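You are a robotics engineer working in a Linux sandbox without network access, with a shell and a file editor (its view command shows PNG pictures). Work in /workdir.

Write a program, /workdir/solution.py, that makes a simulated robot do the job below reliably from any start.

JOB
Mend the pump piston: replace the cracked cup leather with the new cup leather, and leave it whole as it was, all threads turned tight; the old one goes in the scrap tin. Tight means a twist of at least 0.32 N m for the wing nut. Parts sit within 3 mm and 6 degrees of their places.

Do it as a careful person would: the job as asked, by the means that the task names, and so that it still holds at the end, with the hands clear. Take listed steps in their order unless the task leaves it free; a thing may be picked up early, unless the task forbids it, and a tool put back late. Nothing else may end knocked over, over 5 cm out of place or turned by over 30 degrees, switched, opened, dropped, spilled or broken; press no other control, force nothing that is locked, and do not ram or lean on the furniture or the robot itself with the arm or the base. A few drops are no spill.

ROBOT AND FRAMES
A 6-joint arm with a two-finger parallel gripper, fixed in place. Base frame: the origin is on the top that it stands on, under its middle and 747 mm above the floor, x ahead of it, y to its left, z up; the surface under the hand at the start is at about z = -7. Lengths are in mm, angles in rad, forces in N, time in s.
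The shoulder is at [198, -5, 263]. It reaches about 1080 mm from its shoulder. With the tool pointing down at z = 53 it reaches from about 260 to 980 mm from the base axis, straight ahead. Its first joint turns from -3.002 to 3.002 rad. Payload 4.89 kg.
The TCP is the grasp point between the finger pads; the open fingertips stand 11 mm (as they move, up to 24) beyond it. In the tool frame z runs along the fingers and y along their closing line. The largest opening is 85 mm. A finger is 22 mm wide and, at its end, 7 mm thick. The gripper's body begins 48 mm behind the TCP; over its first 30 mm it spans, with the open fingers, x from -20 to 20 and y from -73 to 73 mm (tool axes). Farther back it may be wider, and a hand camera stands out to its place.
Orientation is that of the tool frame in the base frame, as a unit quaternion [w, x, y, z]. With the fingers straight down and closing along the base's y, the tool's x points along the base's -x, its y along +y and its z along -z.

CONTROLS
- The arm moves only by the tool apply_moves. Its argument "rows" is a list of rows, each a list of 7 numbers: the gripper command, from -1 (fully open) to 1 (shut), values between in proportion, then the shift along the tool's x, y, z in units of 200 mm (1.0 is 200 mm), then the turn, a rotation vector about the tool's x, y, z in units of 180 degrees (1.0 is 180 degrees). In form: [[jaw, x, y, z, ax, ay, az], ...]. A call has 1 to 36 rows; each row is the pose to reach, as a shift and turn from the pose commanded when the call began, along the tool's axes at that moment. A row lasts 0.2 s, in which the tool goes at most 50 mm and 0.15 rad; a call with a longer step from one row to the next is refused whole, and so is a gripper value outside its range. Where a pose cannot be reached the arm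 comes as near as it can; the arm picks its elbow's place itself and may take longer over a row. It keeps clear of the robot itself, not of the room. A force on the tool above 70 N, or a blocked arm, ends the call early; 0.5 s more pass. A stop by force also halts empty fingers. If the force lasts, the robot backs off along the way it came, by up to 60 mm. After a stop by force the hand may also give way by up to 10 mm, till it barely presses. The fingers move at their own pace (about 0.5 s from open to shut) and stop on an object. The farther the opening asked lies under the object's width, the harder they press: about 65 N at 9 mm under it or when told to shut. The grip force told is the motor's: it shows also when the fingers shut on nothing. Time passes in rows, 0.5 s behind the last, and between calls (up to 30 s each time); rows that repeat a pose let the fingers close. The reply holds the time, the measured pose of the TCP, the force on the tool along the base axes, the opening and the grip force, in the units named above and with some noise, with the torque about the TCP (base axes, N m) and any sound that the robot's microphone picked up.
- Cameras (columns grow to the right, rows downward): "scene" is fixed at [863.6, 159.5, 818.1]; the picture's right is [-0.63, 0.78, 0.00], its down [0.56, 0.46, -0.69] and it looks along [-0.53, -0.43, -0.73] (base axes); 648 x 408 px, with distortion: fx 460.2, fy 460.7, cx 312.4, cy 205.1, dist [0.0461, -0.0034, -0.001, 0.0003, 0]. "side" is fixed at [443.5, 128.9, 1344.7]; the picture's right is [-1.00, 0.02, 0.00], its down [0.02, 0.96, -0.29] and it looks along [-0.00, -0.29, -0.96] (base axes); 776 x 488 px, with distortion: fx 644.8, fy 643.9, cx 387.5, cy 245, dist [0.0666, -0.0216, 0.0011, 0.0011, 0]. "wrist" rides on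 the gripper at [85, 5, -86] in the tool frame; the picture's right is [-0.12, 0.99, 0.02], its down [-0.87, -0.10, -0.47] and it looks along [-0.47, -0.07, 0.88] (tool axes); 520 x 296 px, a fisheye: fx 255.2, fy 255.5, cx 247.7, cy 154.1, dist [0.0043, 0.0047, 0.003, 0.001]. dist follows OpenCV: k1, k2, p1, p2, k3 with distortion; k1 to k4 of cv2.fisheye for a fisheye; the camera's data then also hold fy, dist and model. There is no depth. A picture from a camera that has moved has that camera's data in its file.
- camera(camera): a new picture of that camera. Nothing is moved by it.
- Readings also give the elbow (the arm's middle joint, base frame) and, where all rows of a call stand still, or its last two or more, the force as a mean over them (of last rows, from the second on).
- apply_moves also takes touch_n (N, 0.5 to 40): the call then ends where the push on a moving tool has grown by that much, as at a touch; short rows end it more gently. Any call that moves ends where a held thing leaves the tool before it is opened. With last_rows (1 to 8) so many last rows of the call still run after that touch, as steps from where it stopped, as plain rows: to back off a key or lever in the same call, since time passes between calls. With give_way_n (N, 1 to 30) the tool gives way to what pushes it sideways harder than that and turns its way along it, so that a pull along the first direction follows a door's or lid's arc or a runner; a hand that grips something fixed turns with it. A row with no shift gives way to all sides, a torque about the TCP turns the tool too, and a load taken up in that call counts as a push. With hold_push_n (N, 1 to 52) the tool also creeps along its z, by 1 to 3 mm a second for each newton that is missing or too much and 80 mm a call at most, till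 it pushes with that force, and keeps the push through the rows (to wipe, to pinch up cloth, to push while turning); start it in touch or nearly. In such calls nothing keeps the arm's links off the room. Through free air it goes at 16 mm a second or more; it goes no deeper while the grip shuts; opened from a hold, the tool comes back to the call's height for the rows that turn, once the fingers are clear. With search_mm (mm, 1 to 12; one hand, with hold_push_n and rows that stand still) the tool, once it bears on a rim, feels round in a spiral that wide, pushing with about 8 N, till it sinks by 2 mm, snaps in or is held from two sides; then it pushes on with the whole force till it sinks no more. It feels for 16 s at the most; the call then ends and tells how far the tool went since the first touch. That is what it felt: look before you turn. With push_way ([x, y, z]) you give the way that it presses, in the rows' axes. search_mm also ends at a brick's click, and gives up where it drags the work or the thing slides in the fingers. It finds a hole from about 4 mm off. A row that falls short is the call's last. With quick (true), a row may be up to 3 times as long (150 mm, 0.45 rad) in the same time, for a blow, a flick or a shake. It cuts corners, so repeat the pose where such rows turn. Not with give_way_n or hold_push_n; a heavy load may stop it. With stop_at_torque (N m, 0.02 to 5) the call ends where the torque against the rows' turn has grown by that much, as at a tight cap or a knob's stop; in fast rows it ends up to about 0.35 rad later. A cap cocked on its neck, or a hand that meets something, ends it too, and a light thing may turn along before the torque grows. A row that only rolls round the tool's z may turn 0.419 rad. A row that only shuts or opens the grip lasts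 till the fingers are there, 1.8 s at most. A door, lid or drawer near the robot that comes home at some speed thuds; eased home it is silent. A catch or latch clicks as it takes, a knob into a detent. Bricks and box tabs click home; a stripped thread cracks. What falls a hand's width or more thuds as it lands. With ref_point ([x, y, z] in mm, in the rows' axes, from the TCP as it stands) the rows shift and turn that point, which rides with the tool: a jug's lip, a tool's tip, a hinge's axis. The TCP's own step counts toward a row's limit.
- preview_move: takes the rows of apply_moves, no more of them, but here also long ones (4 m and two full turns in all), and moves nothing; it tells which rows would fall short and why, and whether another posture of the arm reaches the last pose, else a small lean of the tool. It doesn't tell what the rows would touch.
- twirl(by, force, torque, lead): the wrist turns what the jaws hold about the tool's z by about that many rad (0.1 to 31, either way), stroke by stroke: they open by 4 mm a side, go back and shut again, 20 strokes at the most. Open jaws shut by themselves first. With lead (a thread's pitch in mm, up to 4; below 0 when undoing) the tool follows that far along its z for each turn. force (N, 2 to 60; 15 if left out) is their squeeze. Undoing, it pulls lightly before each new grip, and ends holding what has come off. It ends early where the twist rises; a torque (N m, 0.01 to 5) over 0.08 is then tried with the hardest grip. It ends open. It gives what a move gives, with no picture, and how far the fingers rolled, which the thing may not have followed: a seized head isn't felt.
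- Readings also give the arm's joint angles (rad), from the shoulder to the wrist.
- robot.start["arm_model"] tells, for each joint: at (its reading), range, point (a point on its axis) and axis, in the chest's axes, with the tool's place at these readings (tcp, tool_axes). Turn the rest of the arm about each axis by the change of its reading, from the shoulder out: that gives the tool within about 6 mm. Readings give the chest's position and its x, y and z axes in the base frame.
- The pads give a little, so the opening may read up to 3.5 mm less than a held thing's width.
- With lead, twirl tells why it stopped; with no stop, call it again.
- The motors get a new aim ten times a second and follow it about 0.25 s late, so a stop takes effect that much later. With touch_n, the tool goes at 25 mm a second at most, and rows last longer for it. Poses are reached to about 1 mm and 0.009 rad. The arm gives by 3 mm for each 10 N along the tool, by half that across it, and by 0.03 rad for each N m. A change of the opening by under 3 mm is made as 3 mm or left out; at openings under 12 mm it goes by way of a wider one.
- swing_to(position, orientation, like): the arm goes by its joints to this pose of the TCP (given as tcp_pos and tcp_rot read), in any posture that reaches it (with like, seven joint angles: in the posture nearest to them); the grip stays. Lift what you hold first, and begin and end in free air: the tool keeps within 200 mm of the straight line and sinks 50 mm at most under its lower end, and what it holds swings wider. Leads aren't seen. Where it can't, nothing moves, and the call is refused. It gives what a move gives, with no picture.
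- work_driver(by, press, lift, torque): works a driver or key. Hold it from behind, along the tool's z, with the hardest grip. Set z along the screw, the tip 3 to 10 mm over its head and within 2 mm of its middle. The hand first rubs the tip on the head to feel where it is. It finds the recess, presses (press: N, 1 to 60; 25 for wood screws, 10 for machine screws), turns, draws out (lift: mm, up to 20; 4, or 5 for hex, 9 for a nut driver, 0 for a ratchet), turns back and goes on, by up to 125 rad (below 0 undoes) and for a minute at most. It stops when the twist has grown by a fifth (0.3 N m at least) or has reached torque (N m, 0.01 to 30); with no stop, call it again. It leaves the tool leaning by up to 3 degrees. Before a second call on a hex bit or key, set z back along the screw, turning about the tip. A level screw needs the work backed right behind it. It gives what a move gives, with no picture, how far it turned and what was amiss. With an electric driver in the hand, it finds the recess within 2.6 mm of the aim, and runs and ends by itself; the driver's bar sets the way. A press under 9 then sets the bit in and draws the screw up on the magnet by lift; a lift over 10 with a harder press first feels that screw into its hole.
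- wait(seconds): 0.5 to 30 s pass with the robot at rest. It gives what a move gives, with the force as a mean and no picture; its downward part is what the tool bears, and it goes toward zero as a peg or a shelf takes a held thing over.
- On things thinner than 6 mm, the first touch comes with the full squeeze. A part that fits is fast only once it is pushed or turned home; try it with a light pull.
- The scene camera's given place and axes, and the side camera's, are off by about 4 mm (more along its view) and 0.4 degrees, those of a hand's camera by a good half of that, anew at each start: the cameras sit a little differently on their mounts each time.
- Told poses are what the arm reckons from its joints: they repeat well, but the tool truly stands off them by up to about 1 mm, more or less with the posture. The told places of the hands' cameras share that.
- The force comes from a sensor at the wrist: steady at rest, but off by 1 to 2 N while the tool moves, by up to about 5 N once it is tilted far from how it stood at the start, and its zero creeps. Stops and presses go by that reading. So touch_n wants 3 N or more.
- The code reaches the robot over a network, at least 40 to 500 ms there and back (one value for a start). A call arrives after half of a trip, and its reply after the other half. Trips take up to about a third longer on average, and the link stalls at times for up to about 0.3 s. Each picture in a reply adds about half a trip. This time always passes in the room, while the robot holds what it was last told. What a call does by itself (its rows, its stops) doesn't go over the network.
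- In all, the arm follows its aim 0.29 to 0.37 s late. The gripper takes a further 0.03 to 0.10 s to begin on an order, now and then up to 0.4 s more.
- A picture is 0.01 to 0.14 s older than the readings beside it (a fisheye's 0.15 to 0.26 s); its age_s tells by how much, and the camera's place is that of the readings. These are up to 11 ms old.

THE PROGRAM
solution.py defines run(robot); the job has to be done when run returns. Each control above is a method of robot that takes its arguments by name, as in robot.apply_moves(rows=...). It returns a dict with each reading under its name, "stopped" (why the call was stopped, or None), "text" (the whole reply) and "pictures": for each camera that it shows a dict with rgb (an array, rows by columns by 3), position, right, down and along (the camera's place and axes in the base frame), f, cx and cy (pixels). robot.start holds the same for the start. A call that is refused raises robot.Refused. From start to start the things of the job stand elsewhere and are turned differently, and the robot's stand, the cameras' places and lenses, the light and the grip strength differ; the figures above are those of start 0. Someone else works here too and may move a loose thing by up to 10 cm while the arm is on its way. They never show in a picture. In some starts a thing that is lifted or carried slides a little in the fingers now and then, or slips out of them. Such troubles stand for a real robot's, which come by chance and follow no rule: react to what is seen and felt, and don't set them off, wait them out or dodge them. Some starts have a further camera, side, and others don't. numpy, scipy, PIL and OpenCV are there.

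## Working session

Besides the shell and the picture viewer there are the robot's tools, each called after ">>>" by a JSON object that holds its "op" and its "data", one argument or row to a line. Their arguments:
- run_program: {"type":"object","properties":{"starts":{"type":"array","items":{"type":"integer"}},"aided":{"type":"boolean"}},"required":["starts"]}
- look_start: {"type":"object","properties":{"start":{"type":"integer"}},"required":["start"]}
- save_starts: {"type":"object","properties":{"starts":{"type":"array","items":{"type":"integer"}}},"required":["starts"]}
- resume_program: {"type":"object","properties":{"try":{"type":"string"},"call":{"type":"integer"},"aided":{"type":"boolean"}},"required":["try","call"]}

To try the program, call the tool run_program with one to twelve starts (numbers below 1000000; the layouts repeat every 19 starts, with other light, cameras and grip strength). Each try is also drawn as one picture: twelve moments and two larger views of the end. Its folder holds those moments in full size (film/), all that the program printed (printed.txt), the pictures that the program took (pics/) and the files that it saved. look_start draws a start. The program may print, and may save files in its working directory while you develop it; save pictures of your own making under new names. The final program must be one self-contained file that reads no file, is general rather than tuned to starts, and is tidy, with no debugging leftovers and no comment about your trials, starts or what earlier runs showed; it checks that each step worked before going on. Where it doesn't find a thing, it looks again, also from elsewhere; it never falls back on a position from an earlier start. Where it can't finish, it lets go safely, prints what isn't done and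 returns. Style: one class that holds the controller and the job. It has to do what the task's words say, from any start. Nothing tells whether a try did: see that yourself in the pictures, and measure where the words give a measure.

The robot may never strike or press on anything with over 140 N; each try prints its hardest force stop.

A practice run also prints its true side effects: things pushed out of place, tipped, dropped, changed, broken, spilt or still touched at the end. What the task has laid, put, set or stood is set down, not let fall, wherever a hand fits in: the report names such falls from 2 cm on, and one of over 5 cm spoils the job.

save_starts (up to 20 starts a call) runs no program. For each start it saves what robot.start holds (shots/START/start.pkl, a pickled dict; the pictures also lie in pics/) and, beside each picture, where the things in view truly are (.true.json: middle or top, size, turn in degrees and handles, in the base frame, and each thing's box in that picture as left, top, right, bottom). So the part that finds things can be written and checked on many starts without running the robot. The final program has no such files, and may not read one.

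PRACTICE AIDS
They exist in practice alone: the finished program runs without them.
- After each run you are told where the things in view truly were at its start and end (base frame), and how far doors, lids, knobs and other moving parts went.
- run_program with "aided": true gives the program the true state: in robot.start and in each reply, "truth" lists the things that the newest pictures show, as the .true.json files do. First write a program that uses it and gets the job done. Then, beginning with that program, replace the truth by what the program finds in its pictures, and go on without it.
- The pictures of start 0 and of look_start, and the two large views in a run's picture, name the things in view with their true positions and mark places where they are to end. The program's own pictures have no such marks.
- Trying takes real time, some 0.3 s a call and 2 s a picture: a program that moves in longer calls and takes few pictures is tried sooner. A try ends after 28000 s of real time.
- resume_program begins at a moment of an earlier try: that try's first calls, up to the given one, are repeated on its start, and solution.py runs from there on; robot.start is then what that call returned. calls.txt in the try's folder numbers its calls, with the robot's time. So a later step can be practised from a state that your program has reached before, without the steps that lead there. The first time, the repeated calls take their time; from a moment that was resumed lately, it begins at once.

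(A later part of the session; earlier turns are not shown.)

```bash
cd /workdir && sed -n 331,800p dev/job.py; cat dev/wrap.py; cat dev/mk.sh
```

```text
        if at is None:
            raise RuntimeError(f'the {name} was not found')
        self.lying[name] = at
        return at

    def free_place(self):
        """A bare patch of the bench near the jig, with room for the hand."""
        top = self.room
        from_jig = distance(top, self.jig.p)
        around = top.seen & (abs(from_jig - 180) < 80) & (top.clearance > 20)
        odd = np.sqrt(sum(((cv2.medianBlur(np.float32(v), 5) - np.median(v[around])) / spread) ** 2
                          for v, spread in ((top.red, .05), (top.yellow, .08), (top.light, .25))))
        odd = cv2.dilate(np.where(top.seen, np.minimum(odd, 3), 1.5), cv2.getStructuringElement(cv2.MORPH_ELLIPSE, (25, 25)))
        cost = (100 * np.clip(odd - .7, 0, None) + .5 * from_jig + 5 * np.clip(175 - from_jig, 0, None)
                + 1.5 * np.clip(130 - top.clearance, 0, None)
                + 3 * np.clip(abs(distance(top, np.zeros(2)) - 570) - 200, 0, None))
        for point, gap in [(self.tin.p, 150)] + [(p, 95) for p in self.blocked + [at.p for at in self.lying.values()]]:
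            cost += 10 * np.clip(gap - distance(top, point), 0, None)
        return np.array([*top.cells[peaks(top, -cost, 1, 1)[0]][:2], self.jig.p[2]])

    # ------------------------------------------------------------ holding

    def span(self, name):
        return 2 * PARTS[name].radius * self.jig.s

    def grip_height(self, name):
        """How far over a part's foot the TCP is in the grip."""
        return PARTS[name].tips + reach_of_tips(self.span(name) - 2)

    def grip(self, name, at, yaw, lean=0.):
        """Comes down round a part along the fingers' line and closes on it."""
        goal = np.array([*(at.p + self.grip_height(name) * at.R[:, 2]), yaw, lean])
        back = np.r_[-tool_pose(goal).R[:, 2], 0, 0]
        self.travel(goal + (PARTS[name].height - PARTS[name].tips + 4) * back, width=self.span(name) + 18)
        if self.go(goal, touch_n=8, rest=1) and np.linalg.norm((self.aim - goal)[:3]) > 3:
            raise RuntimeError(f'the fingers met something over the {name}')
        self.close(name, at)

    def close(self, name, at):
        self.go(self.span(name) - PARTS[name].squeeze, rest=2)
        local = relative(self.tool(), at)
        local.p[1] = 0.
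        if PARTS[name].soft:
            local.R = rot([0, np.arctan2(local.R[0, 2], local.R[2, 2]), 0])
            local.s = self.jig.s * np.array([1, self.reading['gripper_width'] / self.span(name), 1])
        self.held = Bag(name=name, at=local)
        self.lying.pop(name, None)
        log('closed', name, local)
        self.check_grip()

    def gripping(self):
        part = PARTS[self.held.name]
        under = self.span(self.held.name) - self.reading['gripper_width']
        return -4 < under < part.squeeze - 1.2 and self.reading['finger_force'] > 3

    def check_grip(self):
        if not self.gripping():
            raise RuntimeError(f'the {self.held.name} is not in the fingers')

    def see_held(self):
        """Measures how the part sits in the fingers; gives the picture with the part masked out."""
        self.check_grip()
        view, tool, shape = self.look(), self.tool(), part_shape(self.held.name)
        start = compose(tool, self.held.at)
        slack = [1.5, .3, 1, .01, .03, .03 * (self.held.name == 'wing nut'), 0]
        at = fit([view], shape, start, slack, tool.R, reaches=(3, 2, 1.5, 1.5))
        tipped = [compose(tool, pose(self.held.at.p, rot([0, a, 0]) @ self.held.at.R, start.s))
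                  for a in np.linspace(-.6, .6, 13)]
        for guess in scan([view], shape, tipped, 15, 1., 2, tool.R[:, [0, 2, 1]]):
            slid = fit([view], shape, guess, slack, tool.R, reaches=(3, 2, 1.5, 1.5))
            if slid.score > max(at.score + .08, .4):
                log('SLID', at.score, slid.score)
                at = slid
        log('held', self.held.name, relative(tool, at), at.score, relative(tool, at).p - self.held.at.p)
        self.held.at = relative(tool, at)
        mask_hull(view, place(at, np.vstack([solid.edges[:, :3] for solid in shape])))
        return view

    def carrying(self, foot, yaw):
        """The stop at which the held part stands upright with its foot at a point."""
        axis = self.held.at.R[:, 2]
        lean = np.arctan2(axis[0], -axis[2])
        stop = np.array([0, 0, 0, yaw, lean if abs(lean) > .03 else 0.])
        stop[:3] = foot - tool_pose(stop).R @ self.held.at.p
        return stop

    def release(self, extra=14.):
        name, at = self.held.name, compose(self.tool(), self.held.at)
        self.go(self.span(name) + extra, rest=1)
        self.held = None
        return at

    def set_down(self, spot, yaw, extra=14.):
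        """Lowers the held part till it stands, and lets go unless it met something well over the spot."""
        name = self.held.name
        self.travel(self.carrying(spot + 45 * UP, yaw))
        self.see_held()
        goal = self.carrying(spot, yaw)
        touched = self.go(moved(goal, 40), moved(goal, -10), touch_n=4)
        log('set down', name, touched, self.aim[2] - goal[2])
        if not touched or self.aim[2] - goal[2] > 5:
            self.go(moved(goal, 50))
            return False
        self.lying[name] = self.release(extra)
        self.rise(spot[2] + 90)
        return True

    def park(self, name):
        for _ in range(4):
            spot = self.free_place()
            if self.set_down(spot, self.best_yaw(spot)):
                return
            self.blocked.append(spot)
        raise RuntimeError(f'no free place for the {name}')

    def pick_up(self, name):
        at = self.find_part(name)
        if tilt(at) > .5:
            raise RuntimeError(f'the {name} has fallen over')
        lean = 0.
        if tilt(at) > .09:
            yaw = self.best_yaw(at.p, heading(at.R[:, 2]), np.pi)
            lean = tilt(at) * np.cos(yaw - heading(at.R[:, 2]))
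        else:
            at.R = rot(heading(at.R[:, 0]) * UP)
            across = heading(at.R[:, 1])
            yaw = self.best_yaw(at.p, across, np.pi) if name == 'wing nut' else self.best_yaw(at.p)
        self.grip(name, at, yaw, lean)
        self.go(moved(self.aim, 45), pace=20)
        self.check_grip()

    # ------------------------------------------------------------ the rod

    def lift_off(self, name):
        """Draws the top part up off the rod."""
        seat = pose(place(self.jig, PARTS[name].seat * UP), self.jig.R, self.jig.s)
        self.travel(self.over_rod(self.aim[2], self.best_yaw(self.jig.p)))
        self.grip(name, seat, self.aim[3])
        self.clear_rod()
        self.check_grip()
        self.stack.remove(name)

    def clear_rod(self):
        foot = compose(self.tool(), self.held.at).p[2]
        if self.go(moved(self.aim, max(0., self.level(ROD_TOP) + 8 - foot)), touch_n=11):
            raise RuntimeError(f'the {self.held.name} binds on the rod')

    def over_rod_end(self, yaw):
        """Brings the held part over the rod and looks at both; gives the stop that sets its foot on the rod's end."""
        for _ in range(3):
            self.travel(self.carrying(place(self.jig, ROD_TOP * UP) + 14 * UP, yaw))
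            jig = self.track_jig([self.see_held()], self.stack)
            shift = np.linalg.norm(jig.p - self.jig.p)
            log('over rod', jig.score, jig.p - self.jig.p)
            if jig.score < .3:
                break
            if shift < 1.5:
                return self.carrying(place(self.jig, ROD_TOP * UP), yaw)
            self.jig = jig
        raise RuntimeError('the jig is not where it was')

    def put_on(self, name):
        """Feels the held part's hole on to the rod, slides it down to its seat and checks it there."""
        yaw = self.best_yaw(self.jig.p)
        for probe in ((0, 0), (1, 0), (-1, 0), (0, 1), (0, -1), (2, 0), (-2, 0), (1.2, 1), (-1.2, -1), (1.2, -1), (-1.2, 1)):
            goal = self.over_rod_end(yaw) + np.r_[rot(yaw * UP) @ [*probe, 0], 0, 0]
            self.go(moved(goal, 12), moved(goal, 4), pace=6, rest=1)
            log('aimed', probe, self.tool().p - self.aim[:3])
            seat = moved(goal, self.level(PARTS[name].seat) - self.level(ROD_TOP))
            self.go(moved(goal, -6), pace=2, touch_n=3) or self.go(moved(seat, -5), touch_n=6)
            log('slid', name, self.aim[2] - seat[2])
            if self.aim[2] < goal[2] - 4:
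                break
        else:
            raise RuntimeError(f'the {name} does not go on to the rod')
        short = self.aim[2] - seat[2]
        self.release()
        self.see_jig(name)
        if name not in self.stack:
            raise RuntimeError(f'the {name} is not on its seat')

    # ------------------------------------------------------------ the wing nut

    def feel_height(self, nut):
        """Touches the cage's top on both sides of the nut's hub, which tells how high the camera sits on the hand."""
        width = 20.8 * self.jig.s + 5
        goal = self.over_rod(self.level(PARTS['wing nut'].seat) + reach_of_tips(width),
                             self.best_yaw(self.jig.p, heading(nut.R[:, 0]), np.pi))
        self.travel(moved(goal, 36), width=width)
        touched = self.go(moved(goal, 8), touch_n=5) or self.go(moved(goal, -10), pace=2, touch_n=4)
        self.go(moved(self.aim, -1.5), rest=2)
        error = self.tool().p[2] - reach_of_tips(self.reading['gripper_width']) - self.level(PARTS['wing nut'].seat)
        log('felt', touched, error)
        self.go(moved(goal, 40))
        if not touched or abs(error) > 9:
            raise RuntimeError("the cage's top was not felt where it was seen")
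        self.jig.p[2] += error
        nut.p[2] += error
        self.shift_mount(np.array([0, 0, -error, 0, 0, 0]))

    def nut_yaw(self, nut, lowest):
        """The first yaw from a given one on at which the fingers close on the ends of the wings."""
        return lowest + (heading(nut.R[:, 1]) - lowest) % np.pi

    def screwed(self, stop, turn):
        return moved(stop, turn * PITCH / (2 * np.pi), turn)

    def nut_holds(self):
        """Pulls lightly at the held nut, and tells whether its thread keeps it on the rod."""
        start = self.aim
        self.go(moved(start, 2.5), rest=3)
        pull = self.held.zero - self.push()
        log('pull', pull, start[2])
        return pull > 2.8

    def unscrew(self, nut):
        name = 'wing nut'
        end = self.wrist_zero(self.jig.p) + ROLL_LIMIT - .1
        yaw = self.nut_yaw(nut, end - np.pi - 1.9)
        self.travel(self.over_rod(self.aim[2], yaw))
        self.go(rest=3)
        zero = self.push()
        self.grip(name, nut, yaw)
        self.held.zero = zero
        start = self.aim
        pressed = moved(start, -30 * GIVE)
        self.go(pressed, pace=4)
        for k in range(2):
            self.go(self.screwed(self.aim, .12), rest=1)
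        self.go(self.screwed(pressed, end - yaw), self.screwed(start, end - yaw))
        opened, shut = self.span(name) + 12, self.width
        for _ in range(26):
            here = self.aim
            if compose(self.tool(), self.held.at).p[2] > self.level(ROD_TOP) - 4:
                if not self.nut_holds():
                    break
                self.go(here)
            back = moved(here, turn=-np.pi)
            self.go(opened, back, back, shut)
            self.check_grip()
            if self.go(self.screwed(back, np.pi), stop_at_torque=.3):
                raise RuntimeError('the wing nut binds')
        else:
            raise RuntimeError('the wing nut does not come off')
        self.clear_rod()
        self.check_grip()
        self.stack.remove(name)

    def start_nut(self):
        """Sets the held nut on the rod's end and turns it till its thread has taken."""
        first = self.wrist_zero(self.jig.p) + ROLL_LIMIT - .1
        for _ in range(4):
            goal = self.over_rod_end(first)
            self.go(moved(goal, 12), moved(goal, 4), pace=6, rest=3)
            self.held.zero = self.push()
            touched = self.go(moved(goal, -8), pace=2, touch_n=3)
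            log('nut touch', touched, self.aim[2] - goal[2])
            foot = place(self.jig, ROD_TOP * UP) + (self.aim[2] - goal[2] - 1.5) * UP
            turns = np.linspace(0, -2 * ROLL_LIMIT + .2, 42)
            bound = self.go(*[self.carrying(foot + a * PITCH / (2 * np.pi) * UP, first + a) for a in turns],
                            stop_at_torque=.25)
            if bound:
                self.go(*[self.carrying(foot, yaw) for yaw in np.linspace(self.aim[3], first, 42)])
                continue
            self.go(moved(self.aim, 1.5))
            here = self.aim
            if self.nut_holds():
                self.go(here)
                return
        raise RuntimeError("the wing nut's thread does not take")

    def screw_on(self, name):
        self.start_nut()
        self.release()
        nut = self.see_jig(name)
        log('started', nut)
        if name not in self.stack:
            raise RuntimeError('the wing nut is not on the rod')
        end = self.wrist_zero(self.jig.p) - .5
        yaw = self.nut_yaw(nut, end)
        self.travel(self.over_rod(self.aim[2], yaw))
        self.grip(name, nut, yaw)
        opened, shut = self.span(name) + 12, self.width
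        zero = self.twist()
        for _ in range(26):
            here = self.aim
            pressed = moved(here, -15 * GIVE)
            if self.go(pressed, self.screwed(pressed, end - here[3]), stop_at_torque=.2):
                break
            here = self.screwed(here, end - here[3])
            back = moved(here, turn=np.pi)
            self.go(here, here, opened, back, back, shut)
            self.check_grip()
        else:
            raise RuntimeError('the wing nut does not run down')
        self.go(moved(self.aim, -30 * GIVE), pace=4, rest=2)
        for _ in range(14):
            self.go(moved(self.aim, turn=-.1), rest=2)
            if self.twist() - zero > TWIST:
                break
        reached = self.twist() - zero
        self.go(moved(self.aim, turn=.03), moved(self.aim, 30 * GIVE, .03))
        self.release()
        nut = self.see_jig(name)
        log('tight', reached, nut, nut.p[2] - self.level(PARTS[name].seat))

    # ------------------------------------------------------------ the job

    def scrap(self, name):
        """Sets the held leather down in the middle of the tin."""
        for height in (300, 300, 380, 300):
            yaw = self.best_yaw(self.tin.p, heading(self.tin.R[:, 1]), np.pi)
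            self.travel(np.array([*self.tin.p[:2], height, yaw, 0]))
            tin = self.tin_in([self.see_held()], self.tin.p, 130)
            log('tin', tin)
            if tin.score > .5:
                shift, self.tin = np.linalg.norm((tin.p - self.tin.p)[:2]), tin
                if shift < 20:
                    break
        else:
            raise RuntimeError('the scrap tin was not found')
        spot = np.array([*self.tin.p[:2], self.jig.p[2] + 4])
        if not self.set_down(spot, self.best_yaw(spot, heading(self.tin.R[:, 1]), np.pi), extra=8.):
            raise RuntimeError('the leather met something over the tin')
        self.rise(220)
        tin = self.tin_in([self.look()], spot, 130)
        log('tin after', tin)

    def take(self, name, again):
        if name in self.stack or again:
            part = self.see_jig(name)
        if name not in self.stack:
            self.pick_up(name)
        elif name == 'wing nut':
            self.feel_height(part)
            self.unscrew(part)
        else:
            self.lift_off(name)

    def run(self):
        self.take_stock()
        for name, deliver in (('wing nut', self.park), ('valve cage', self.park), ('spreader', self.park),
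                              ('old leather', self.scrap), ('new leather', self.put_on), ('spreader', self.put_on),
                              ('valve cage', self.put_on), ('wing nut', self.screw_on)):
            log('STEP', name, deliver.__name__)
            for attempt in range(3):
                try:
                    self.take(name, attempt)
                    deliver(name)
                    break
                except RuntimeError as trouble:
                    log('TROUBLE', trouble, name)
                    self.recover()
            else:
                return

    def recover(self):
        self.go(rest=2)
        self.look()
        if self.held and self.gripping():
            foot = compose(self.tool(), self.held.at).p
            if np.linalg.norm((foot - self.jig.p)[:2]) < 5 and foot[2] < self.level(ROD_TOP) - 2:
                self.go(moved(self.aim, -80), touch_n=5)
                self.release()
            else:
                self.park(self.held.name)
        else:
            self.held = None
            self.go(max(self.width, self.reading['gripper_width'] + 10))
        self.rise(self.level(ROD_TOP) + 55)
        self.robot.camera(camera='scene')
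        self.look()
        log('recovered', *PARTS)


def run(robot):
    PistonJob(robot).run()


import pickle, traceback, time, copy
_S = Bag(n=0, truth={}, pics=[], calls=[], lines=[], job=None, last=None)
_N = {'old leather': 'cracked cup leather', 'new leather': 'cup leather', 'spreader': 'brass spreader'}
def _f(v):
    if isinstance(v, Bag) and hasattr(v, 'p'):
        return '<%s y%.1f t%.1f%s%s>' % (_f(v.p), np.degrees(heading(v.R[:, 0])), np.degrees(tilt(v)), ' s%.3f' % v.s if hasattr(v, 's') else '', ' sc%.2f' % v.score if hasattr(v, 'score') else '')
    if isinstance(v, (np.ndarray, list, tuple)): return '[' + ' '.join(_f(x) for x in v) + ']'
    if isinstance(v, (float, np.floating)): return '%.2f' % v if abs(v) < 10 else '%.1f' % v
    return str(v)
def _t(n):
    t = _S.truth.get(_N.get(n, n))
    return '' if not t else '%s %s z%s y%s t%s' % (n, _f([int(x) for x in t['centre'][:2]]), int(t['foot_top_z'][0]), int(t['yaw']), t['tilt'])
def log(*a):
    line = '#%d %s' % (_S.n, ' '.join(_f(x) for x in a))
    for x in a:
        if isinstance(x, str) and x in PARTS and _t(x): line += ' | ' + _t(x)
    if a[0] in ('see jig', 'measured', 'felt', 'tight'): line += ' | ' + _t('piston jig')
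    if a[0] in ('tight', 'started', 'pull', 'felt'): line += ' | ' + _t('wing nut')
    if a[0].startswith('tin'): line += ' | ' + _t('scrap tin')
    _S.lines.append(line)
    if a[0] == 'STEP' or a[0] == 'TROUBLE':
        st = {k: v for k, v in vars(_S.job).items() if k not in ('robot', 'reading')}
        st['survey'] = [Bag(**{**vars(v), 'slopes': {}, 'rgb': v.rgb.astype(np.uint8), 'clear': v.clear > .5}) for v in st['survey']]
        if len(_S.lines) < 3000: pickle.dump(st, open('state_%d.pkl' % _S.n, 'wb'))
class _Spy:
    def __init__(s, r):
        s._r = r; s.start = r.start; s.Refused = r.Refused; s._note(r.start)
    def _note(s, o):
        if 'tcp_pos' in o: _S.last = o
        t = o.get('truth')
        for th in ((t['things'] if isinstance(t, dict) else t) if t else []):
            if 'centre' in th: _S.truth[th['name']] = th
    def __getattr__(s, name):
        def call(**kw):
            o = getattr(s._r, name)(**kw); _S.n += 1; s._note(o); l = _S.last
            if name == 'camera':
                j = _S.job
                _S.pics.append(dict(tag=str(_S.n), n=_S.n, cam=kw['camera'], pic=o['pictures'][kw['camera']], tcp=l['tcp_pos'], rot=l['tcp_rot'], width=l['gripper_width'], truth=dict(_S.truth),
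                                    mount=j.mount.copy(), jig=copy.deepcopy(j.jig), held=copy.deepcopy(j.held), stack=list(j.stack), by=[f.name for f in traceback.extract_stack()[-6:-1]]))
            else:
                w, x, y, z = o['tcp_rot']; R = Rotation.from_quat([x, y, z, w]).as_matrix()
                _S.lines.append('   %d t%.0f %s r%d p%s y%.1f j%.2f F%s T%s w%.1f g%.0f %s %s' % (_S.n, o['time_s'], traceback.extract_stack()[-4].name, len(kw.get('rows', [])), _f(o['tcp_pos']), np.degrees(heading(R[:, 1])) - 90, o['joint angles'][-1], _f(o.get('mean force', o['force'])), _f(o['wrist_torque']), o['gripper_width'], o['finger_force'], (o['stopped'] or '')[:50], ' '.join(x for x in o['text'].split('\n') if 'sound' in x or 'heard' in x or 'reach' in x)))
            return o
        return call
def run(robot):
    t0 = time.process_time()
    try:
        _S.job = PistonJob(_Spy(robot))
        _dev(_S.job)
    except BaseException:
        _S.lines.append(traceback.format_exc()); print(traceback.format_exc()[-600:])
    finally:
        _S.lines.append('cpu %.0f' % (time.process_time() - t0))
        open('trace.txt', 'w').write('\n'.join(_S.lines) + '\n')
        pickle.dump(_S.pics, open('log.pkl', 'wb'))
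def _dev(job):
    job.run()
cd /workdir; cat dev/vis.py dev/job.py dev/wrap.py $@ > solution.py; python3 -c "import solution"
```

```bash
cd /workdir && sed -i "s/' s%.3f' % v.s if/' s%.3f' % np.max(v.s) if/" dev/wrap.py && for s in 78 79 80 81 82 83 84 85 86 87 88 92; do echo "== $s"; grep -E "TROUBLE|SLID" runs/019_start$s/trace.txt | cut -c1-200; done; echo; grep '^#' runs/019_start83/trace.txt | cut -c1-220; tail -25 runs/019_start86/trace.txt | cut -c1-260
```

```text
== 78
== 79
== 80
== 81
== 82
== 83
== 84
== 85
#62 TROUBLE stopped in row 3: the held thing left the tool; the commanded pose is now the measured one wing nut | wing nut [501 -43] z-7 y110 t0
#104 TROUBLE stopped in row 7: the held thing left the tool; the commanded pose is now the measured one valve cage | valve cage [520 -89] z-6 y87 t0
#127 TROUBLE the valve cage has fallen over valve cage | valve cage [520 -89] z-6 y87 t0
== 86
#89 TROUBLE the arm fell short spreader | spreader [7 -574] z160 y-57 t0
== 87
== 88
== 92
#69 SLID 0.17 0.83

#10 jig 0.28 <[459.6 -274.1 -6.49] y8.6 t0.0 s0.953 sc0.42>
#18 measured <[460.0 -273.1 12.6] y7.6 t0.0 s0.904 sc0.43> [-4.83 0.30 0.00 -0.00 -0.01 0.00] 0.31 | piston jig [460 -273] z-4 y-172 t0
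    job.run()
    ~~~~~~~^^
  File "solution.py", line 1112, in run
    self.recover()
    ~~~~~~~~~~~~^^
  File "solution.py", line 1125, in recover
    self.park(self.held.name)
    ~~~~~~~~~^^^^^^^^^^^^^^^^
  File "solution.py", line 870, in park
    if self.set_down(spot, self.best_yaw(spot)):
       ~~~~~~~~~~~~~^^^^^^^^^^^^^^^^^^^^^^^^^^^
  File "solution.py", line 855, in set_down
    self.travel(self.carrying(spot + 45 * UP, yaw))
    ~~~~~~~~~~~^^^^^^^^^^^^^^^^^^^^^^^^^^^^^^^^^^^^
  File "solution.py", line 545, in travel
    self.go(*stops, width=width, rest=1)
    ~~~~~~~^^^^^^^^^^^^^^^^^^^^^^^^^^^^^
  File "solution.py", line 479, in go
    if self.send(path[:count], limits):
       ~~~~~~~~~^^^^^^^^^^^^^^^^^^^^^^
  File "solution.py", line 507, in send
    raise RuntimeError(why or 'the arm fell short')
RuntimeError: the arm fell short

cpu 9
```

```bash
cd /workdir && grep -v '^ *File\|^    \|^Trace' runs/019_start86/trace.txt | tail -22 | cut -c1-400; tail -5 runs/019_start86/calls.txt | cut -c1-700; ls runs/019_start86; echo; sed -n '/#18 /,$p' runs/019_start85/trace.txt | grep -E '^#|stopped in' | cut -c1-200 | head -70
```

```text
   79 t162 rise r4 p[246.8 -318.7 86.1] y-151.3 j1.23 F[0.01 -0.30 -0.29] T[0.08 0.01 -0.02] w50.7 g0  
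#79 STEP spreader park | spreader [167 -489] z87 y-27 t0
   80 t165 travel r12 p[167.1 -488.2 207.9] y-151.3 j1.02 F[-0.41 -0.83 -0.05] T[0.02 0.00 0.00] w85.3 g0  
   82 t167 look_round r10 p[167.4 -488.1 207.6] y28.5 j-2.12 F[0.10 -0.40 0.00] T[0.05 0.02 0.01] w85.3 g0  
#83 see jig spreader True <[167.0 -488.3 -3.71] y152.3 t0.0 s0.977 sc0.55> 0.55 267.5 158.8 [-0.18 0.01 0.00] | spreader [167 -489] z87 y-27 t0 | piston jig [167 -489] z-3 y-27 t0
   84 t170 travel r6 p[167.4 -488.1 207.4] y-31.1 j-1.08 F[-0.11 -0.35 -0.03] T[0.03 -0.06 -0.01] w85.3 g0  
   85 t172 travel r5 p[166.5 -487.8 138.8] y-31.1 j-1.08 F[-0.20 -0.10 0.20] T[0.01 -0.04 0.01] w64.3 g0  
   86 t173 grip r2 p[166.6 -488.0 123.5] y-31.1 j-1.08 F[0.00 -0.60 -0.10] T[0.10 -0.01 0.00] w64.3 g0  
   87 t175 close r3 p[166.6 -488.0 123.7] y-31.1 j-1.08 F[-0.06 0.28 0.52] T[0.11 -0.04 0.00] w45.6 g81  
#87 closed spreader <[-0.46 0.00 37.1] y-3.4 t179.9 s0.977> | spreader [167 -488] z87 y-27 t0
   88 t178 clear_rod r3 p[167.1 -487.2 197.9] y-31.1 j-1.08 F[-0.30 -0.70 -2.90] T[0.10 -0.05 -0.01] w45.6 g81  
   89 t181 travel r12 p[6.60 -573.1 197.1] y-61.3 j-0.83 F[-0.10 -0.30 -3.10] T[0.05 -0.01 -0.01] w45.6 g80  out of reach, approached as far as the arm can: row 8 (row 8: the arm would meet the robot's body; short by 24.0 mm and 0.0 rad)
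#89 TROUBLE the arm fell short spreader | spreader [7 -574] z160 y-57 t0
   90 t182 recover r2 p[6.90 -573.0 197.1] y-61.3 j-0.83 F[-0.40 -0.40 -3.10] T[0.06 -0.05 0.00] w45.6 g81  
   92 t183 travel r7 p[6.90 -573.1 193.2] y-61.3 j-0.83 F[-0.60 -0.30 -2.70] T[0.04 -0.10 0.00] w45.6 g80  out of reach, approached as far as the arm can: row 3 (row 3: the arm would meet the robot's body; short by 26.0 mm and 0.0 rad)
RuntimeError: the arm fell short

During handling of the above exception, another exception occurred:

RuntimeError: the arm fell short

cpu 9
88 178.4 s apply_moves
89 180.7 s apply_moves
90 181.8 s apply_moves
91 181.8 s camera
92 183.1 s apply_moves
calls.txt
film
film.png
log.pkl
pics
printed.txt
solution.py
state_18.pkl
state_65.pkl
state_79.pkl
state_89.pkl
trace.txt

#18 measured <[500.2 -218.1 -4.87] y117.3 t0.0 s0.918 sc0.63> [-1.93 -0.26 0.00 0.00 0.00 0.00] 0.65 | piston jig [500 -218] z-6 y117 t0
#18 tin <[290.2 -224.1 17.1] y0.0 t0.0 sc0.82> | scrap tin [289 -224] z-6 y-178 t0
#18 STEP wing nut park | wing nut [500 -218] z131 y117 t0
#22 see jig wing nut True <[500.4 -218.2 -4.87] y117.0 t0.0 s0.918 sc0.57> 0.56 419.1 291.2 [0.18 -0.01 0.00] | wing nut [500 -218] z131 y117 t0 | piston jig [500 -218] z-6 y117 t0
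   25 t46 feel_height r9 p[500.5 -218.5 155.5] y-62.9 j0.36 F[0.00 0.10 1.30] T[-0.01 0.00 0.01] w24.4 g0 stopped in row 7: the force on the tool changed by 
#26 felt True -0.32 | piston jig [500 -218] z-6 y117 t0 | wing nut [500 -218] z131 y117 t0
#32 closed wing nut <[-0.29 0.00 30.8] y-90.1 t179.9 s0.918> | wing nut [500 -218] z131 y117 t0
#54 pull 7.47 169.0 | wing nut [500 -218] z138 y19 t0
#58 pull 0.80 169.7 | wing nut [500 -218] z141 y-161 t0
#61 held wing nut <[0.58 -0.14 30.2] y-89.6 t178.8 s0.918> 0.84 [0.87 -0.14 -0.60] | wing nut [500 -44] z40 y110 t0
   62 t137 set_down r3 p[500.8 -42.9 41.2] y19.8 j-0.75 F[-0.40 0.10 2.10] T[0.04 -0.04 0.02] w32.5 g0 stopped in row 3: the held thing left the tool; th 
#62 TROUBLE stopped in row 3: the held thing left the tool; the commanded pose is now the measured one wing nut | wing nut [501 -43] z-7 y110 t0
#68 recovered old leather new leather spreader valve cage wing nut | old leather [500 -218] z76 y119 t0 | new leather [691 -174] z-6 y-41 t0 | spreader [500 -218] z79 y119 t0 | valve cage [500 -218] z
#72 see jig wing nut False <[500.4 -218.2 -5.19] y119.0 t0.0 s0.918 sc0.63> 0.11 280.3 352.7 [-0.01 -0.04 0.00] | wing nut [501 -43] z-6 y110 t0 | piston jig [500 -218] z-6 y119 t0
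#85 see part wing nut <[501.5 -43.1 -6.14] y109.6 t0.8 s0.918 sc0.63> | wing nut [501 -43] z-6 y110 t0
#88 closed wing nut <[-0.16 0.00 30.8] y90.2 t179.7 s0.918> | wing nut [501 -43] z-6 y110 t0
#91 held wing nut <[0.81 0.01 30.1] y90.5 t178.4 s0.918> 0.85 [0.98 0.01 -0.70] | wing nut [500 -44] z39 y110 t0
   92 t210 set_down r3 p[501.1 -42.6 24.6] y19.8 j-0.75 F[0.20 0.10 1.40] T[-0.03 -0.03 0.02] w44.8 g42 stopped in row 3: the force on the tool changed by 
#92 set down wing nut True -0.33 | wing nut [501 -43] z-6 y110 t0
#94 STEP valve cage park | valve cage [500 -218] z104 y119 t0
#98 see jig valve cage True <[500.2 -218.1 -5.19] y119.0 t0.0 s0.918 sc0.63> 0.63 350.4 225.8 [-0.14 0.11 0.00] | valve cage [500 -218] z104 y119 t0 | piston jig [500 -218] z-6 y119 t0
#102 closed valve cage <[0.21 0.00 30.6] y-39.5 t179.8 s0.918> | valve cage [500 -218] z104 y119 t0
   104 t232 travel r11 p[394.7 -77.7 173.0] y-100.6 j1.12 F[0.50 0.20 0.20] T[-0.03 0.05 0.02] w25.2 g0 stopped in row 7: the held thing left the tool; th heard: thud
#104 TROUBLE stopped in row 7: the held thing left the tool; the commanded pose is now the measured one valve cage | valve cage [520 -89] z-6 y87 t0
#110 recovered old leather new leather spreader valve cage wing nut | old leather [500 -218] z76 y119 t0 | new leather [691 -174] z-6 y-41 t0 | spreader [500 -218] z79 y119 t0 | valve cage [520 -89] z
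#114 see jig valve cage False <[500.3 -217.8 -5.19] y118.9 t0.0 s0.918 sc0.64> 0.49 246.5 333.7 [0.07 0.25 0.00] | valve cage [520 -89] z-6 y87 t0 | piston jig [500 -218] z-6 y119 t0
#127 see part valve cage <[520.4 -88.5 22.1] y-0.0 t179.6 s0.918 sc0.77> | valve cage [520 -89] z-6 y87 t0
#127 TROUBLE the valve cage has fallen over valve cage | valve cage [520 -89] z-6 y87 t0
#133 recovered old leather new leather spreader valve cage wing nut | old leather [500 -218] z76 y119 t0 | new leather [691 -174] z-6 y-41 t0 | spreader [500 -218] z79 y119 t0 | valve cage [520 -89] z
#137 see jig valve cage False <[500.5 -218.2 -5.19] y119.0 t0.0 s0.918 sc0.63> 0.48 245.6 335.8 [0.23 -0.38 0.00] | valve cage [520 -89] z-6 y87 t0 | piston jig [500 -218] z-6 y119 t0
#141 see part valve cage <[520.3 -88.3 -5.45] y-0.4 t0.0 s0.918 sc0.77> | valve cage [520 -89] z-6 y87 t0
#144 closed valve cage <[0.01 0.00 30.7] y130.5 t179.9 s0.918> | valve cage [520 -88] z-6 y87 t0
#147 held valve cage <[-0.12 0.06 32.0] y130.5 t179.7 s0.918> 0.90 [-0.13 0.06 1.29] | valve cage [395 -78] z39 y87 t0
   148 t300 set_down r3 p[395.3 -78.4 25.6] y-49.9 j0.24 F[-0.50 0.10 -0.60] T[-0.01 -0.07 0.01] w34.4 g36 stopped in row 3: the force on the tool changed by 
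#148 set down valve cage True -1.21 | valve cage [395 -79] z-6 y87 t0
#150 STEP spreader park | spreader [500 -218] z79 y119 t0
#155 see jig spreader True <[500.2 -218.1 -5.19] y118.8 t0.0 s0.918 sc0.64> 0.64 316.2 188.6 [-0.30 0.10 0.00] | spreader [500 -218] z79 y119 t0 | piston jig [500 -218] z-6 y119 t0
#159 closed spreader <[0.05 0.00 37.7] y86.7 t179.9 s0.918> | spreader [500 -218] z79 y119 t0
#162 held spreader <[-0.72 0.10 37.8] y86.7 t179.0 s0.918> 0.93 [-0.77 0.10 0.11] | spreader [605 -78] z39 y89 t0
   163 t328 set_down r3 p[604.3 -78.2 31.6] y-4.4 j-0.31 F[-0.30 -0.40 -1.30] T[0.04 -0.08 0.02] w43.6 g41 stopped in row 3: the force on the tool changed by 
#163 set down spreader True -0.95 | spreader [604 -78] z-6 y89 t0
#165 STEP old leather scrap | old leather [500 -218] z76 y102 t0
#169 see jig old leather True <[500.6 -217.7 -5.19] y118.8 t0.0 s0.918 sc0.52> 0.52 241.0 167.3 [0.39 0.44 0.00] | old leather [500 -218] z76 y102 t0 | piston jig [500 -218] z-6 y119 t0
```

```bash
cd /workdir && cat runs/019_start85/printed.txt | cut -c1-400 | tail -12; grep -E '^   (59|60|61|62|63|103|104|105) ' runs/019_start85/trace.txt | cut -c1-240; grep -B6 -A3 SLID runs/019_start92/trace.txt | cut -c1-220
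```

```text
            ~~~~~~~~^^^^^^^^^^^^^^^^^^
  File "solution.py", line 1152, in <genexpr>
    line = '#%d %s' % (_S.n, ' '.join(_f(x) for x in a))
                                      ~~^^^
  File "solution.py", line 1144, in _f
    return '<%s y%.1f t%.1f%s%s>' % (_f(v.p), np.degrees(heading(v.R[:, 0])), np.degrees(tilt(v)), ' s%.3f' % v.s if hasattr(v, 's') else '', ' sc%.2f' % v.score if hasattr(v, 'score') else '')
                                                                                                   ~~~~~~~~~^~~~~
TypeError: only length-1 arrays can be converted to Python scalars

   59 t130 clear_rod r1 p[499.7 -218.1 180.7] y-250.4 j-2.65 F[0.00 0.20 -0.50] T[-0.03 0.00 0.00] w44.8 g42  
   60 t134 travel r18 p[499.7 -43.7 71.0] y19.8 j-0.75 F[-0.20 0.50 0.10] T[-0.07 -0.04 0.01] w44.8 g41  
   62 t137 set_down r3 p[500.8 -42.9 41.2] y19.8 j-0.75 F[-0.40 0.10 2.10] T[0.04 -0.04 0.02] w32.5 g0 stopped in row 3: the held thing left the tool; th 
   63 t138 recover r2 p[500.8 -43.0 41.2] y19.8 j-0.75 F[-0.30 -0.10 0.50] T[0.02 -0.04 0.02] w32.5 g0  
   103 t230 clear_rod r2 p[500.0 -217.6 180.2] y-100.6 j1.02 F[-0.40 0.10 -0.80] T[-0.02 -0.06 -0.01] w34.8 g36  
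   104 t232 travel r11 p[394.7 -77.7 173.0] y-100.6 j1.12 F[0.50 0.20 0.20] T[-0.03 0.05 0.02] w25.2 g0 stopped in row 7: the held thing left the tool; th heard: thud
   105 t234 recover r2 p[394.8 -77.8 173.0] y-100.6 j1.12 F[0.20 -0.10 0.10] T[0.02 0.00 0.01] w25.2 g0  
   64 t168 unscrew r11 p[486.0 -175.7 177.9] y-67.6 j0.49 F[-2.16 -0.27 0.84] T[0.00 -0.08 -0.04] w47.3 g54  
   65 t171 unscrew r9 p[485.8 -175.0 178.5] y-247.6 j-2.65 F[-4.30 2.50 3.70] T[0.02 -0.01 -0.03] w47.3 g54  
   66 t173 nut_holds r4 p[486.1 -175.1 179.9] y-247.6 j-2.65 F[-2.92 1.53 -1.03] T[0.02 -0.02 -0.01] w47.3 g54  
#66 pull 1.25 177.7 | wing nut [486 -176] z149 y25 t0
   67 t174 clear_rod r1 p[487.0 -176.3 188.5] y-247.6 j-2.65 F[-0.20 0.00 -0.50] T[0.01 -0.03 -0.03] w47.3 g54  
   68 t179 travel r18 p[396.0 -25.5 67.7] y22.4 j-0.87 F[-0.40 -0.20 0.00] T[0.02 -0.06 0.00] w47.3 g54  
#69 SLID 0.17 0.83
#69 held wing nut <[0.67 0.05 36.0] y89.9 t175.8 s0.984> 0.83 [1.14 0.05 5.65] | wing nut [395 -26] z34 y-67 t0
   70 t183 set_down r3 p[395.5 -26.7 25.8] y22.4 j-0.92 F[-0.10 -0.20 -0.40] T[0.03 -0.02 0.00] w47.3 g54 stopped in row 3: the force on the tool changed by 
#70 set down wing nut True -1.83 | wing nut [396 -27] z-8 y-67 t1
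```

View /workdir/runs/019_start86/film.png

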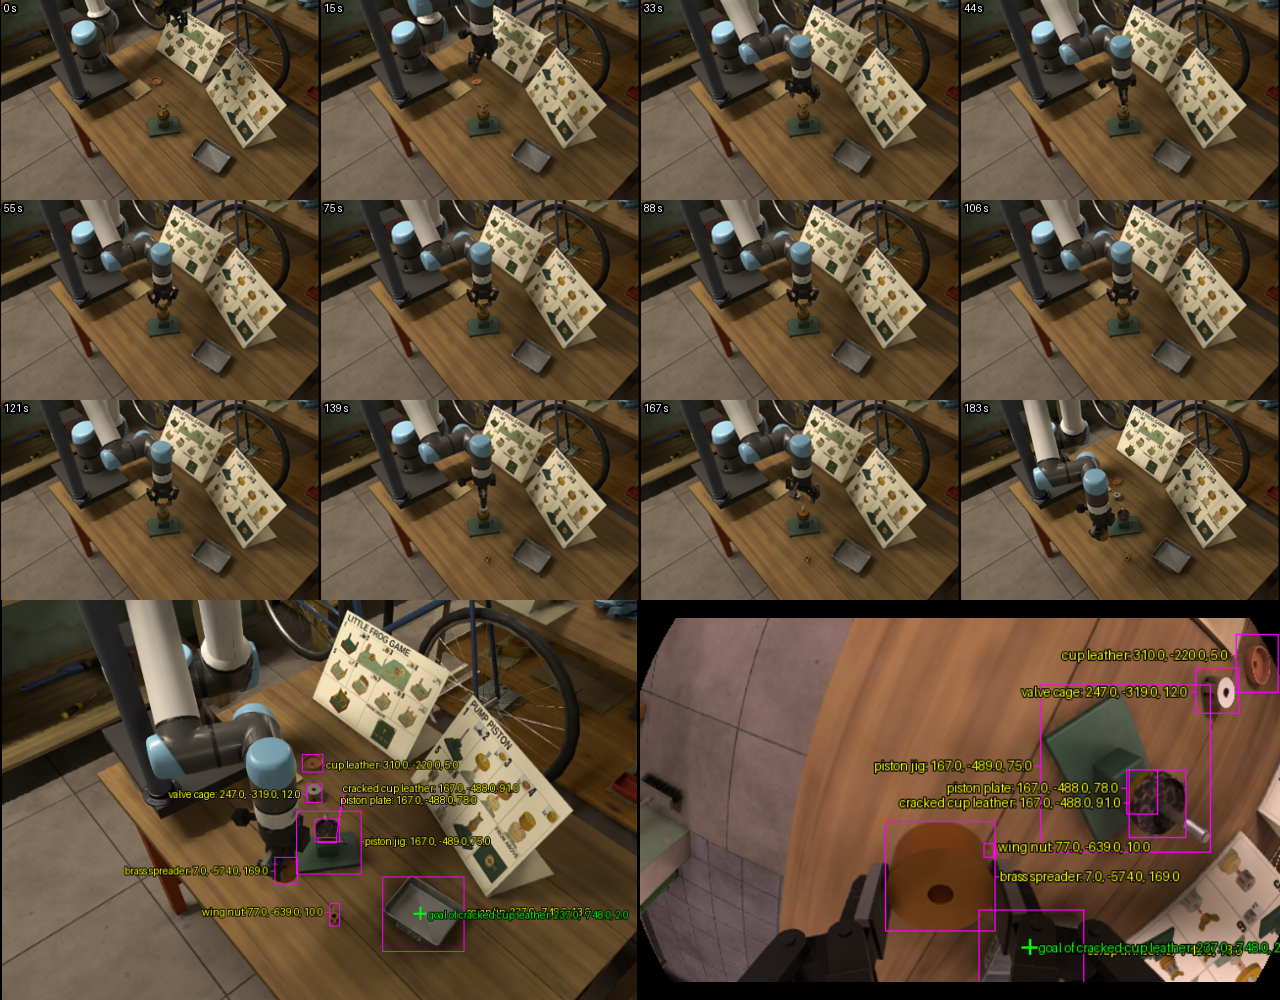

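```bash
cd /workdir && sh dev/mk.sh && echo ok
```

```text
ok
```

>>> {"op": "run_program", "data": {
  "starts": [78,79,81,85],
  "aided": true
}}

```text
start 78: the program ran to its end; ended at 477 s after 222 calls; force stops 0; side effects: none; picture: runs/020_start78/film.png
truly, at the start (base frame, mm): piston jig middle [519.0, -301.0, 75.0], turned -137.0 degrees; piston plate middle [519.0, -301.0, 78.0], turned -137.0 degrees; cup leather middle [667.0, -183.0, 15.0], turned -128.0 degrees; brass spreader middle [519.0, -301.0, 100.0], turned -137.0 degrees; valve cage middle [519.0, -301.0, 127.0], turned -137.0 degrees; wing nut middle [519.0, -301.0, 155.0], turned -137.0 degrees; cracked cup leather middle [519.0, -301.0, 91.0], turned -137.0 degrees; scrap tin top [253.0, -238.0, 2.0], turned -163.0 degrees; spares board middle [725.0, -172.0, 2.0], turned 176.0 degrees; scrap tin middle [253.0, -238.0, 13.0], turned -163.0 degrees
truly, at the end (base frame, mm): piston jig middle [520.0, -300.0, 75.0], turned -139.0 degrees; piston plate middle [520.0, -301.0, 78.0], turned -140.0 degrees; cup leather middle [520.0, -301.0, 91.0], turned -131.0 degrees; brass spreader middle [519.0, -301.0, 100.0], turned -140.0 degrees; valve cage middle [520.0, -301.0, 127.0], turned -109.0 degrees; wing nut middle [520.0, -300.0, 154.0], turned -136.0 degrees; cracked cup leather middle [255.0, -241.0, 10.0], turned -101.0 degrees; scrap tin top [253.0, -238.0, 2.0], turned -164.0 degrees; spares board middle [725.0, -172.0, 2.0], turned 175.0 degrees; scrap tin middle [253.0, -238.0, 13.0], turned -164.0 degrees; frog game leaflet middle [796.0, -551.0, 136.0], turned -177.0 degrees; pump piston leaflet middle [251.0, -568.0, 136.0], turned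 -176.0 degrees

start 79: the program ran to its end; ended at 939 s after 431 calls; force stops 0; side effects: none; picture: runs/020_start79/film.png
truly, at the start (base frame, mm): piston jig middle [230.0, -489.0, 77.0], turned -165.0 degrees; piston plate middle [230.0, -489.0, 81.0], turned -165.0 degrees; cup leather middle [267.0, -243.0, 17.0], turned -55.0 degrees; brass spreader middle [230.0, -489.0, 102.0], turned -165.0 degrees; valve cage middle [230.0, -489.0, 130.0], turned -165.0 degrees; wing nut middle [230.0, -489.0, 157.0], turned -165.0 degrees; cracked cup leather middle [230.0, -489.0, 93.0], turned -165.0 degrees; scrap tin top [223.0, -736.0, 3.0], turned -118.0 degrees
truly, at the end (base frame, mm): piston jig middle [230.0, -490.0, 77.0], turned 165.0 degrees; piston plate middle [229.0, -491.0, 81.0], turned 166.0 degrees; cup leather middle [229.0, -491.0, 93.0], turned -85.0 degrees; brass spreader middle [230.0, -491.0, 102.0], turned 136.0 degrees; valve cage middle [229.0, -490.0, 129.0], turned -164.0 degrees; wing nut middle [230.0, -490.0, 157.0], turned 111.0 degrees; cracked cup leather middle [227.0, -738.0, 11.0], turned -50.0 degrees; scrap tin top [223.0, -736.0, 3.0], turned -118.0 degrees; spares board middle [253.0, -277.0, 4.0], turned -67.0 degrees; scrap tin middle [223.0, -736.0, 15.0], turned -118.0 degrees; pump piston leaflet middle [539.0, -717.0, 130.0], turned -103.0 degrees

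start 81: the program ran to its end; ended at 538 s after 261 calls; force stops 0; side effects: none; picture: runs/020_start81/film.png
truly, at the start (base frame, mm): piston jig middle [336.0, -464.0, 69.0], turned -103.0 degrees; piston plate middle [336.0, -464.0, 73.0], turned -103.0 degrees; cup leather middle [309.0, -248.0, 1.0], turned -104.0 degrees; brass spreader middle [336.0, -464.0, 94.0], turned -103.0 degrees; valve cage middle [336.0, -464.0, 121.0], turned -103.0 degrees; wing nut middle [336.0, -464.0, 147.0], turned -103.0 degrees; cracked cup leather middle [336.0, -464.0, 85.0], turned -103.0 degrees; scrap tin top [229.0, -668.0, -3.0], turned -107.0 degrees; spares board middle [186.0, -270.0, -2.0], turned -83.0 degrees; frog game leaflet middle [607.0, -158.0, 122.0], turned -90.0 degrees
truly, at the end (base frame, mm): piston jig middle [335.0, -463.0, 69.0], turned -91.0 degrees; piston plate middle [335.0, -463.0, 73.0], turned -91.0 degrees; cup leather middle [334.0, -463.0, 85.0], turned -89.0 degrees; brass spreader middle [334.0, -462.0, 94.0], turned -95.0 degrees; valve cage middle [335.0, -464.0, 120.0], turned -99.0 degrees; wing nut middle [335.0, -463.0, 147.0], turned -108.0 degrees; cracked cup leather middle [226.0, -668.0, 4.0], turned 15.0 degrees; scrap tin top [229.0, -668.0, -3.0], turned -107.0 degrees; scrap tin middle [229.0, -668.0, 7.0], turned -107.0 degrees; pump piston leaflet middle [590.0, -596.0, 122.0], turned -93.0 degrees; spares board middle [186.0, -270.0, -2.0], turned -83.0 degrees; frog game leaflet middle [607.0, -158.0, 122.0], turned -90.0 degrees

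start 85: the program ran to its end; ended at 459 s after 223 calls; force stops 0; side effects: none; picture: runs/020_start85/film.png
truly, at the start (base frame, mm): piston jig middle [500.0, -218.0, 68.0], turned 117.0 degrees; piston plate middle [500.0, -218.0, 71.0], turned 117.0 degrees; cup leather middle [691.0, -174.0, 1.0], turned -41.0 degrees; brass spreader middle [500.0, -218.0, 91.0], turned 117.0 degrees; valve cage middle [500.0, -218.0, 117.0], turned 117.0 degrees; wing nut middle [500.0, -218.0, 144.0], turned 117.0 degrees; cracked cup leather middle [500.0, -218.0, 83.0], turned 117.0 degrees; scrap tin top [289.0, -224.0, -3.0], turned -178.0 degrees; pump piston leaflet middle [280.0, -455.0, 131.0], turned -178.0 degrees; scrap tin middle [289.0, -224.0, 8.0], turned -178.0 degrees
truly, at the end (base frame, mm): piston jig middle [502.0, -218.0, 68.0], turned 103.0 degrees; piston plate middle [502.0, -218.0, 71.0], turned 103.0 degrees; cup leather middle [501.0, -218.0, 83.0], turned -90.0 degrees; brass spreader middle [501.0, -218.0, 91.0], turned 78.0 degrees; valve cage middle [502.0, -219.0, 117.0], turned 107.0 degrees; wing nut middle [502.0, -218.0, 143.0], turned 95.0 degrees; cracked cup leather middle [288.0, -223.0, 5.0], turned 130.0 degrees; scrap tin top [289.0, -224.0, -3.0], turned -178.0 degrees; spares board middle [679.0, -256.0, -2.0], turned 168.0 degrees; scrap tin middle [289.0, -224.0, 8.0], turned -178.0 degrees; pump piston leaflet middle [280.0, -455.0, 131.0], turned -178.0 degrees; frog game leaflet middle [765.0, -549.0, 131.0], turned 180.0 degrees
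```

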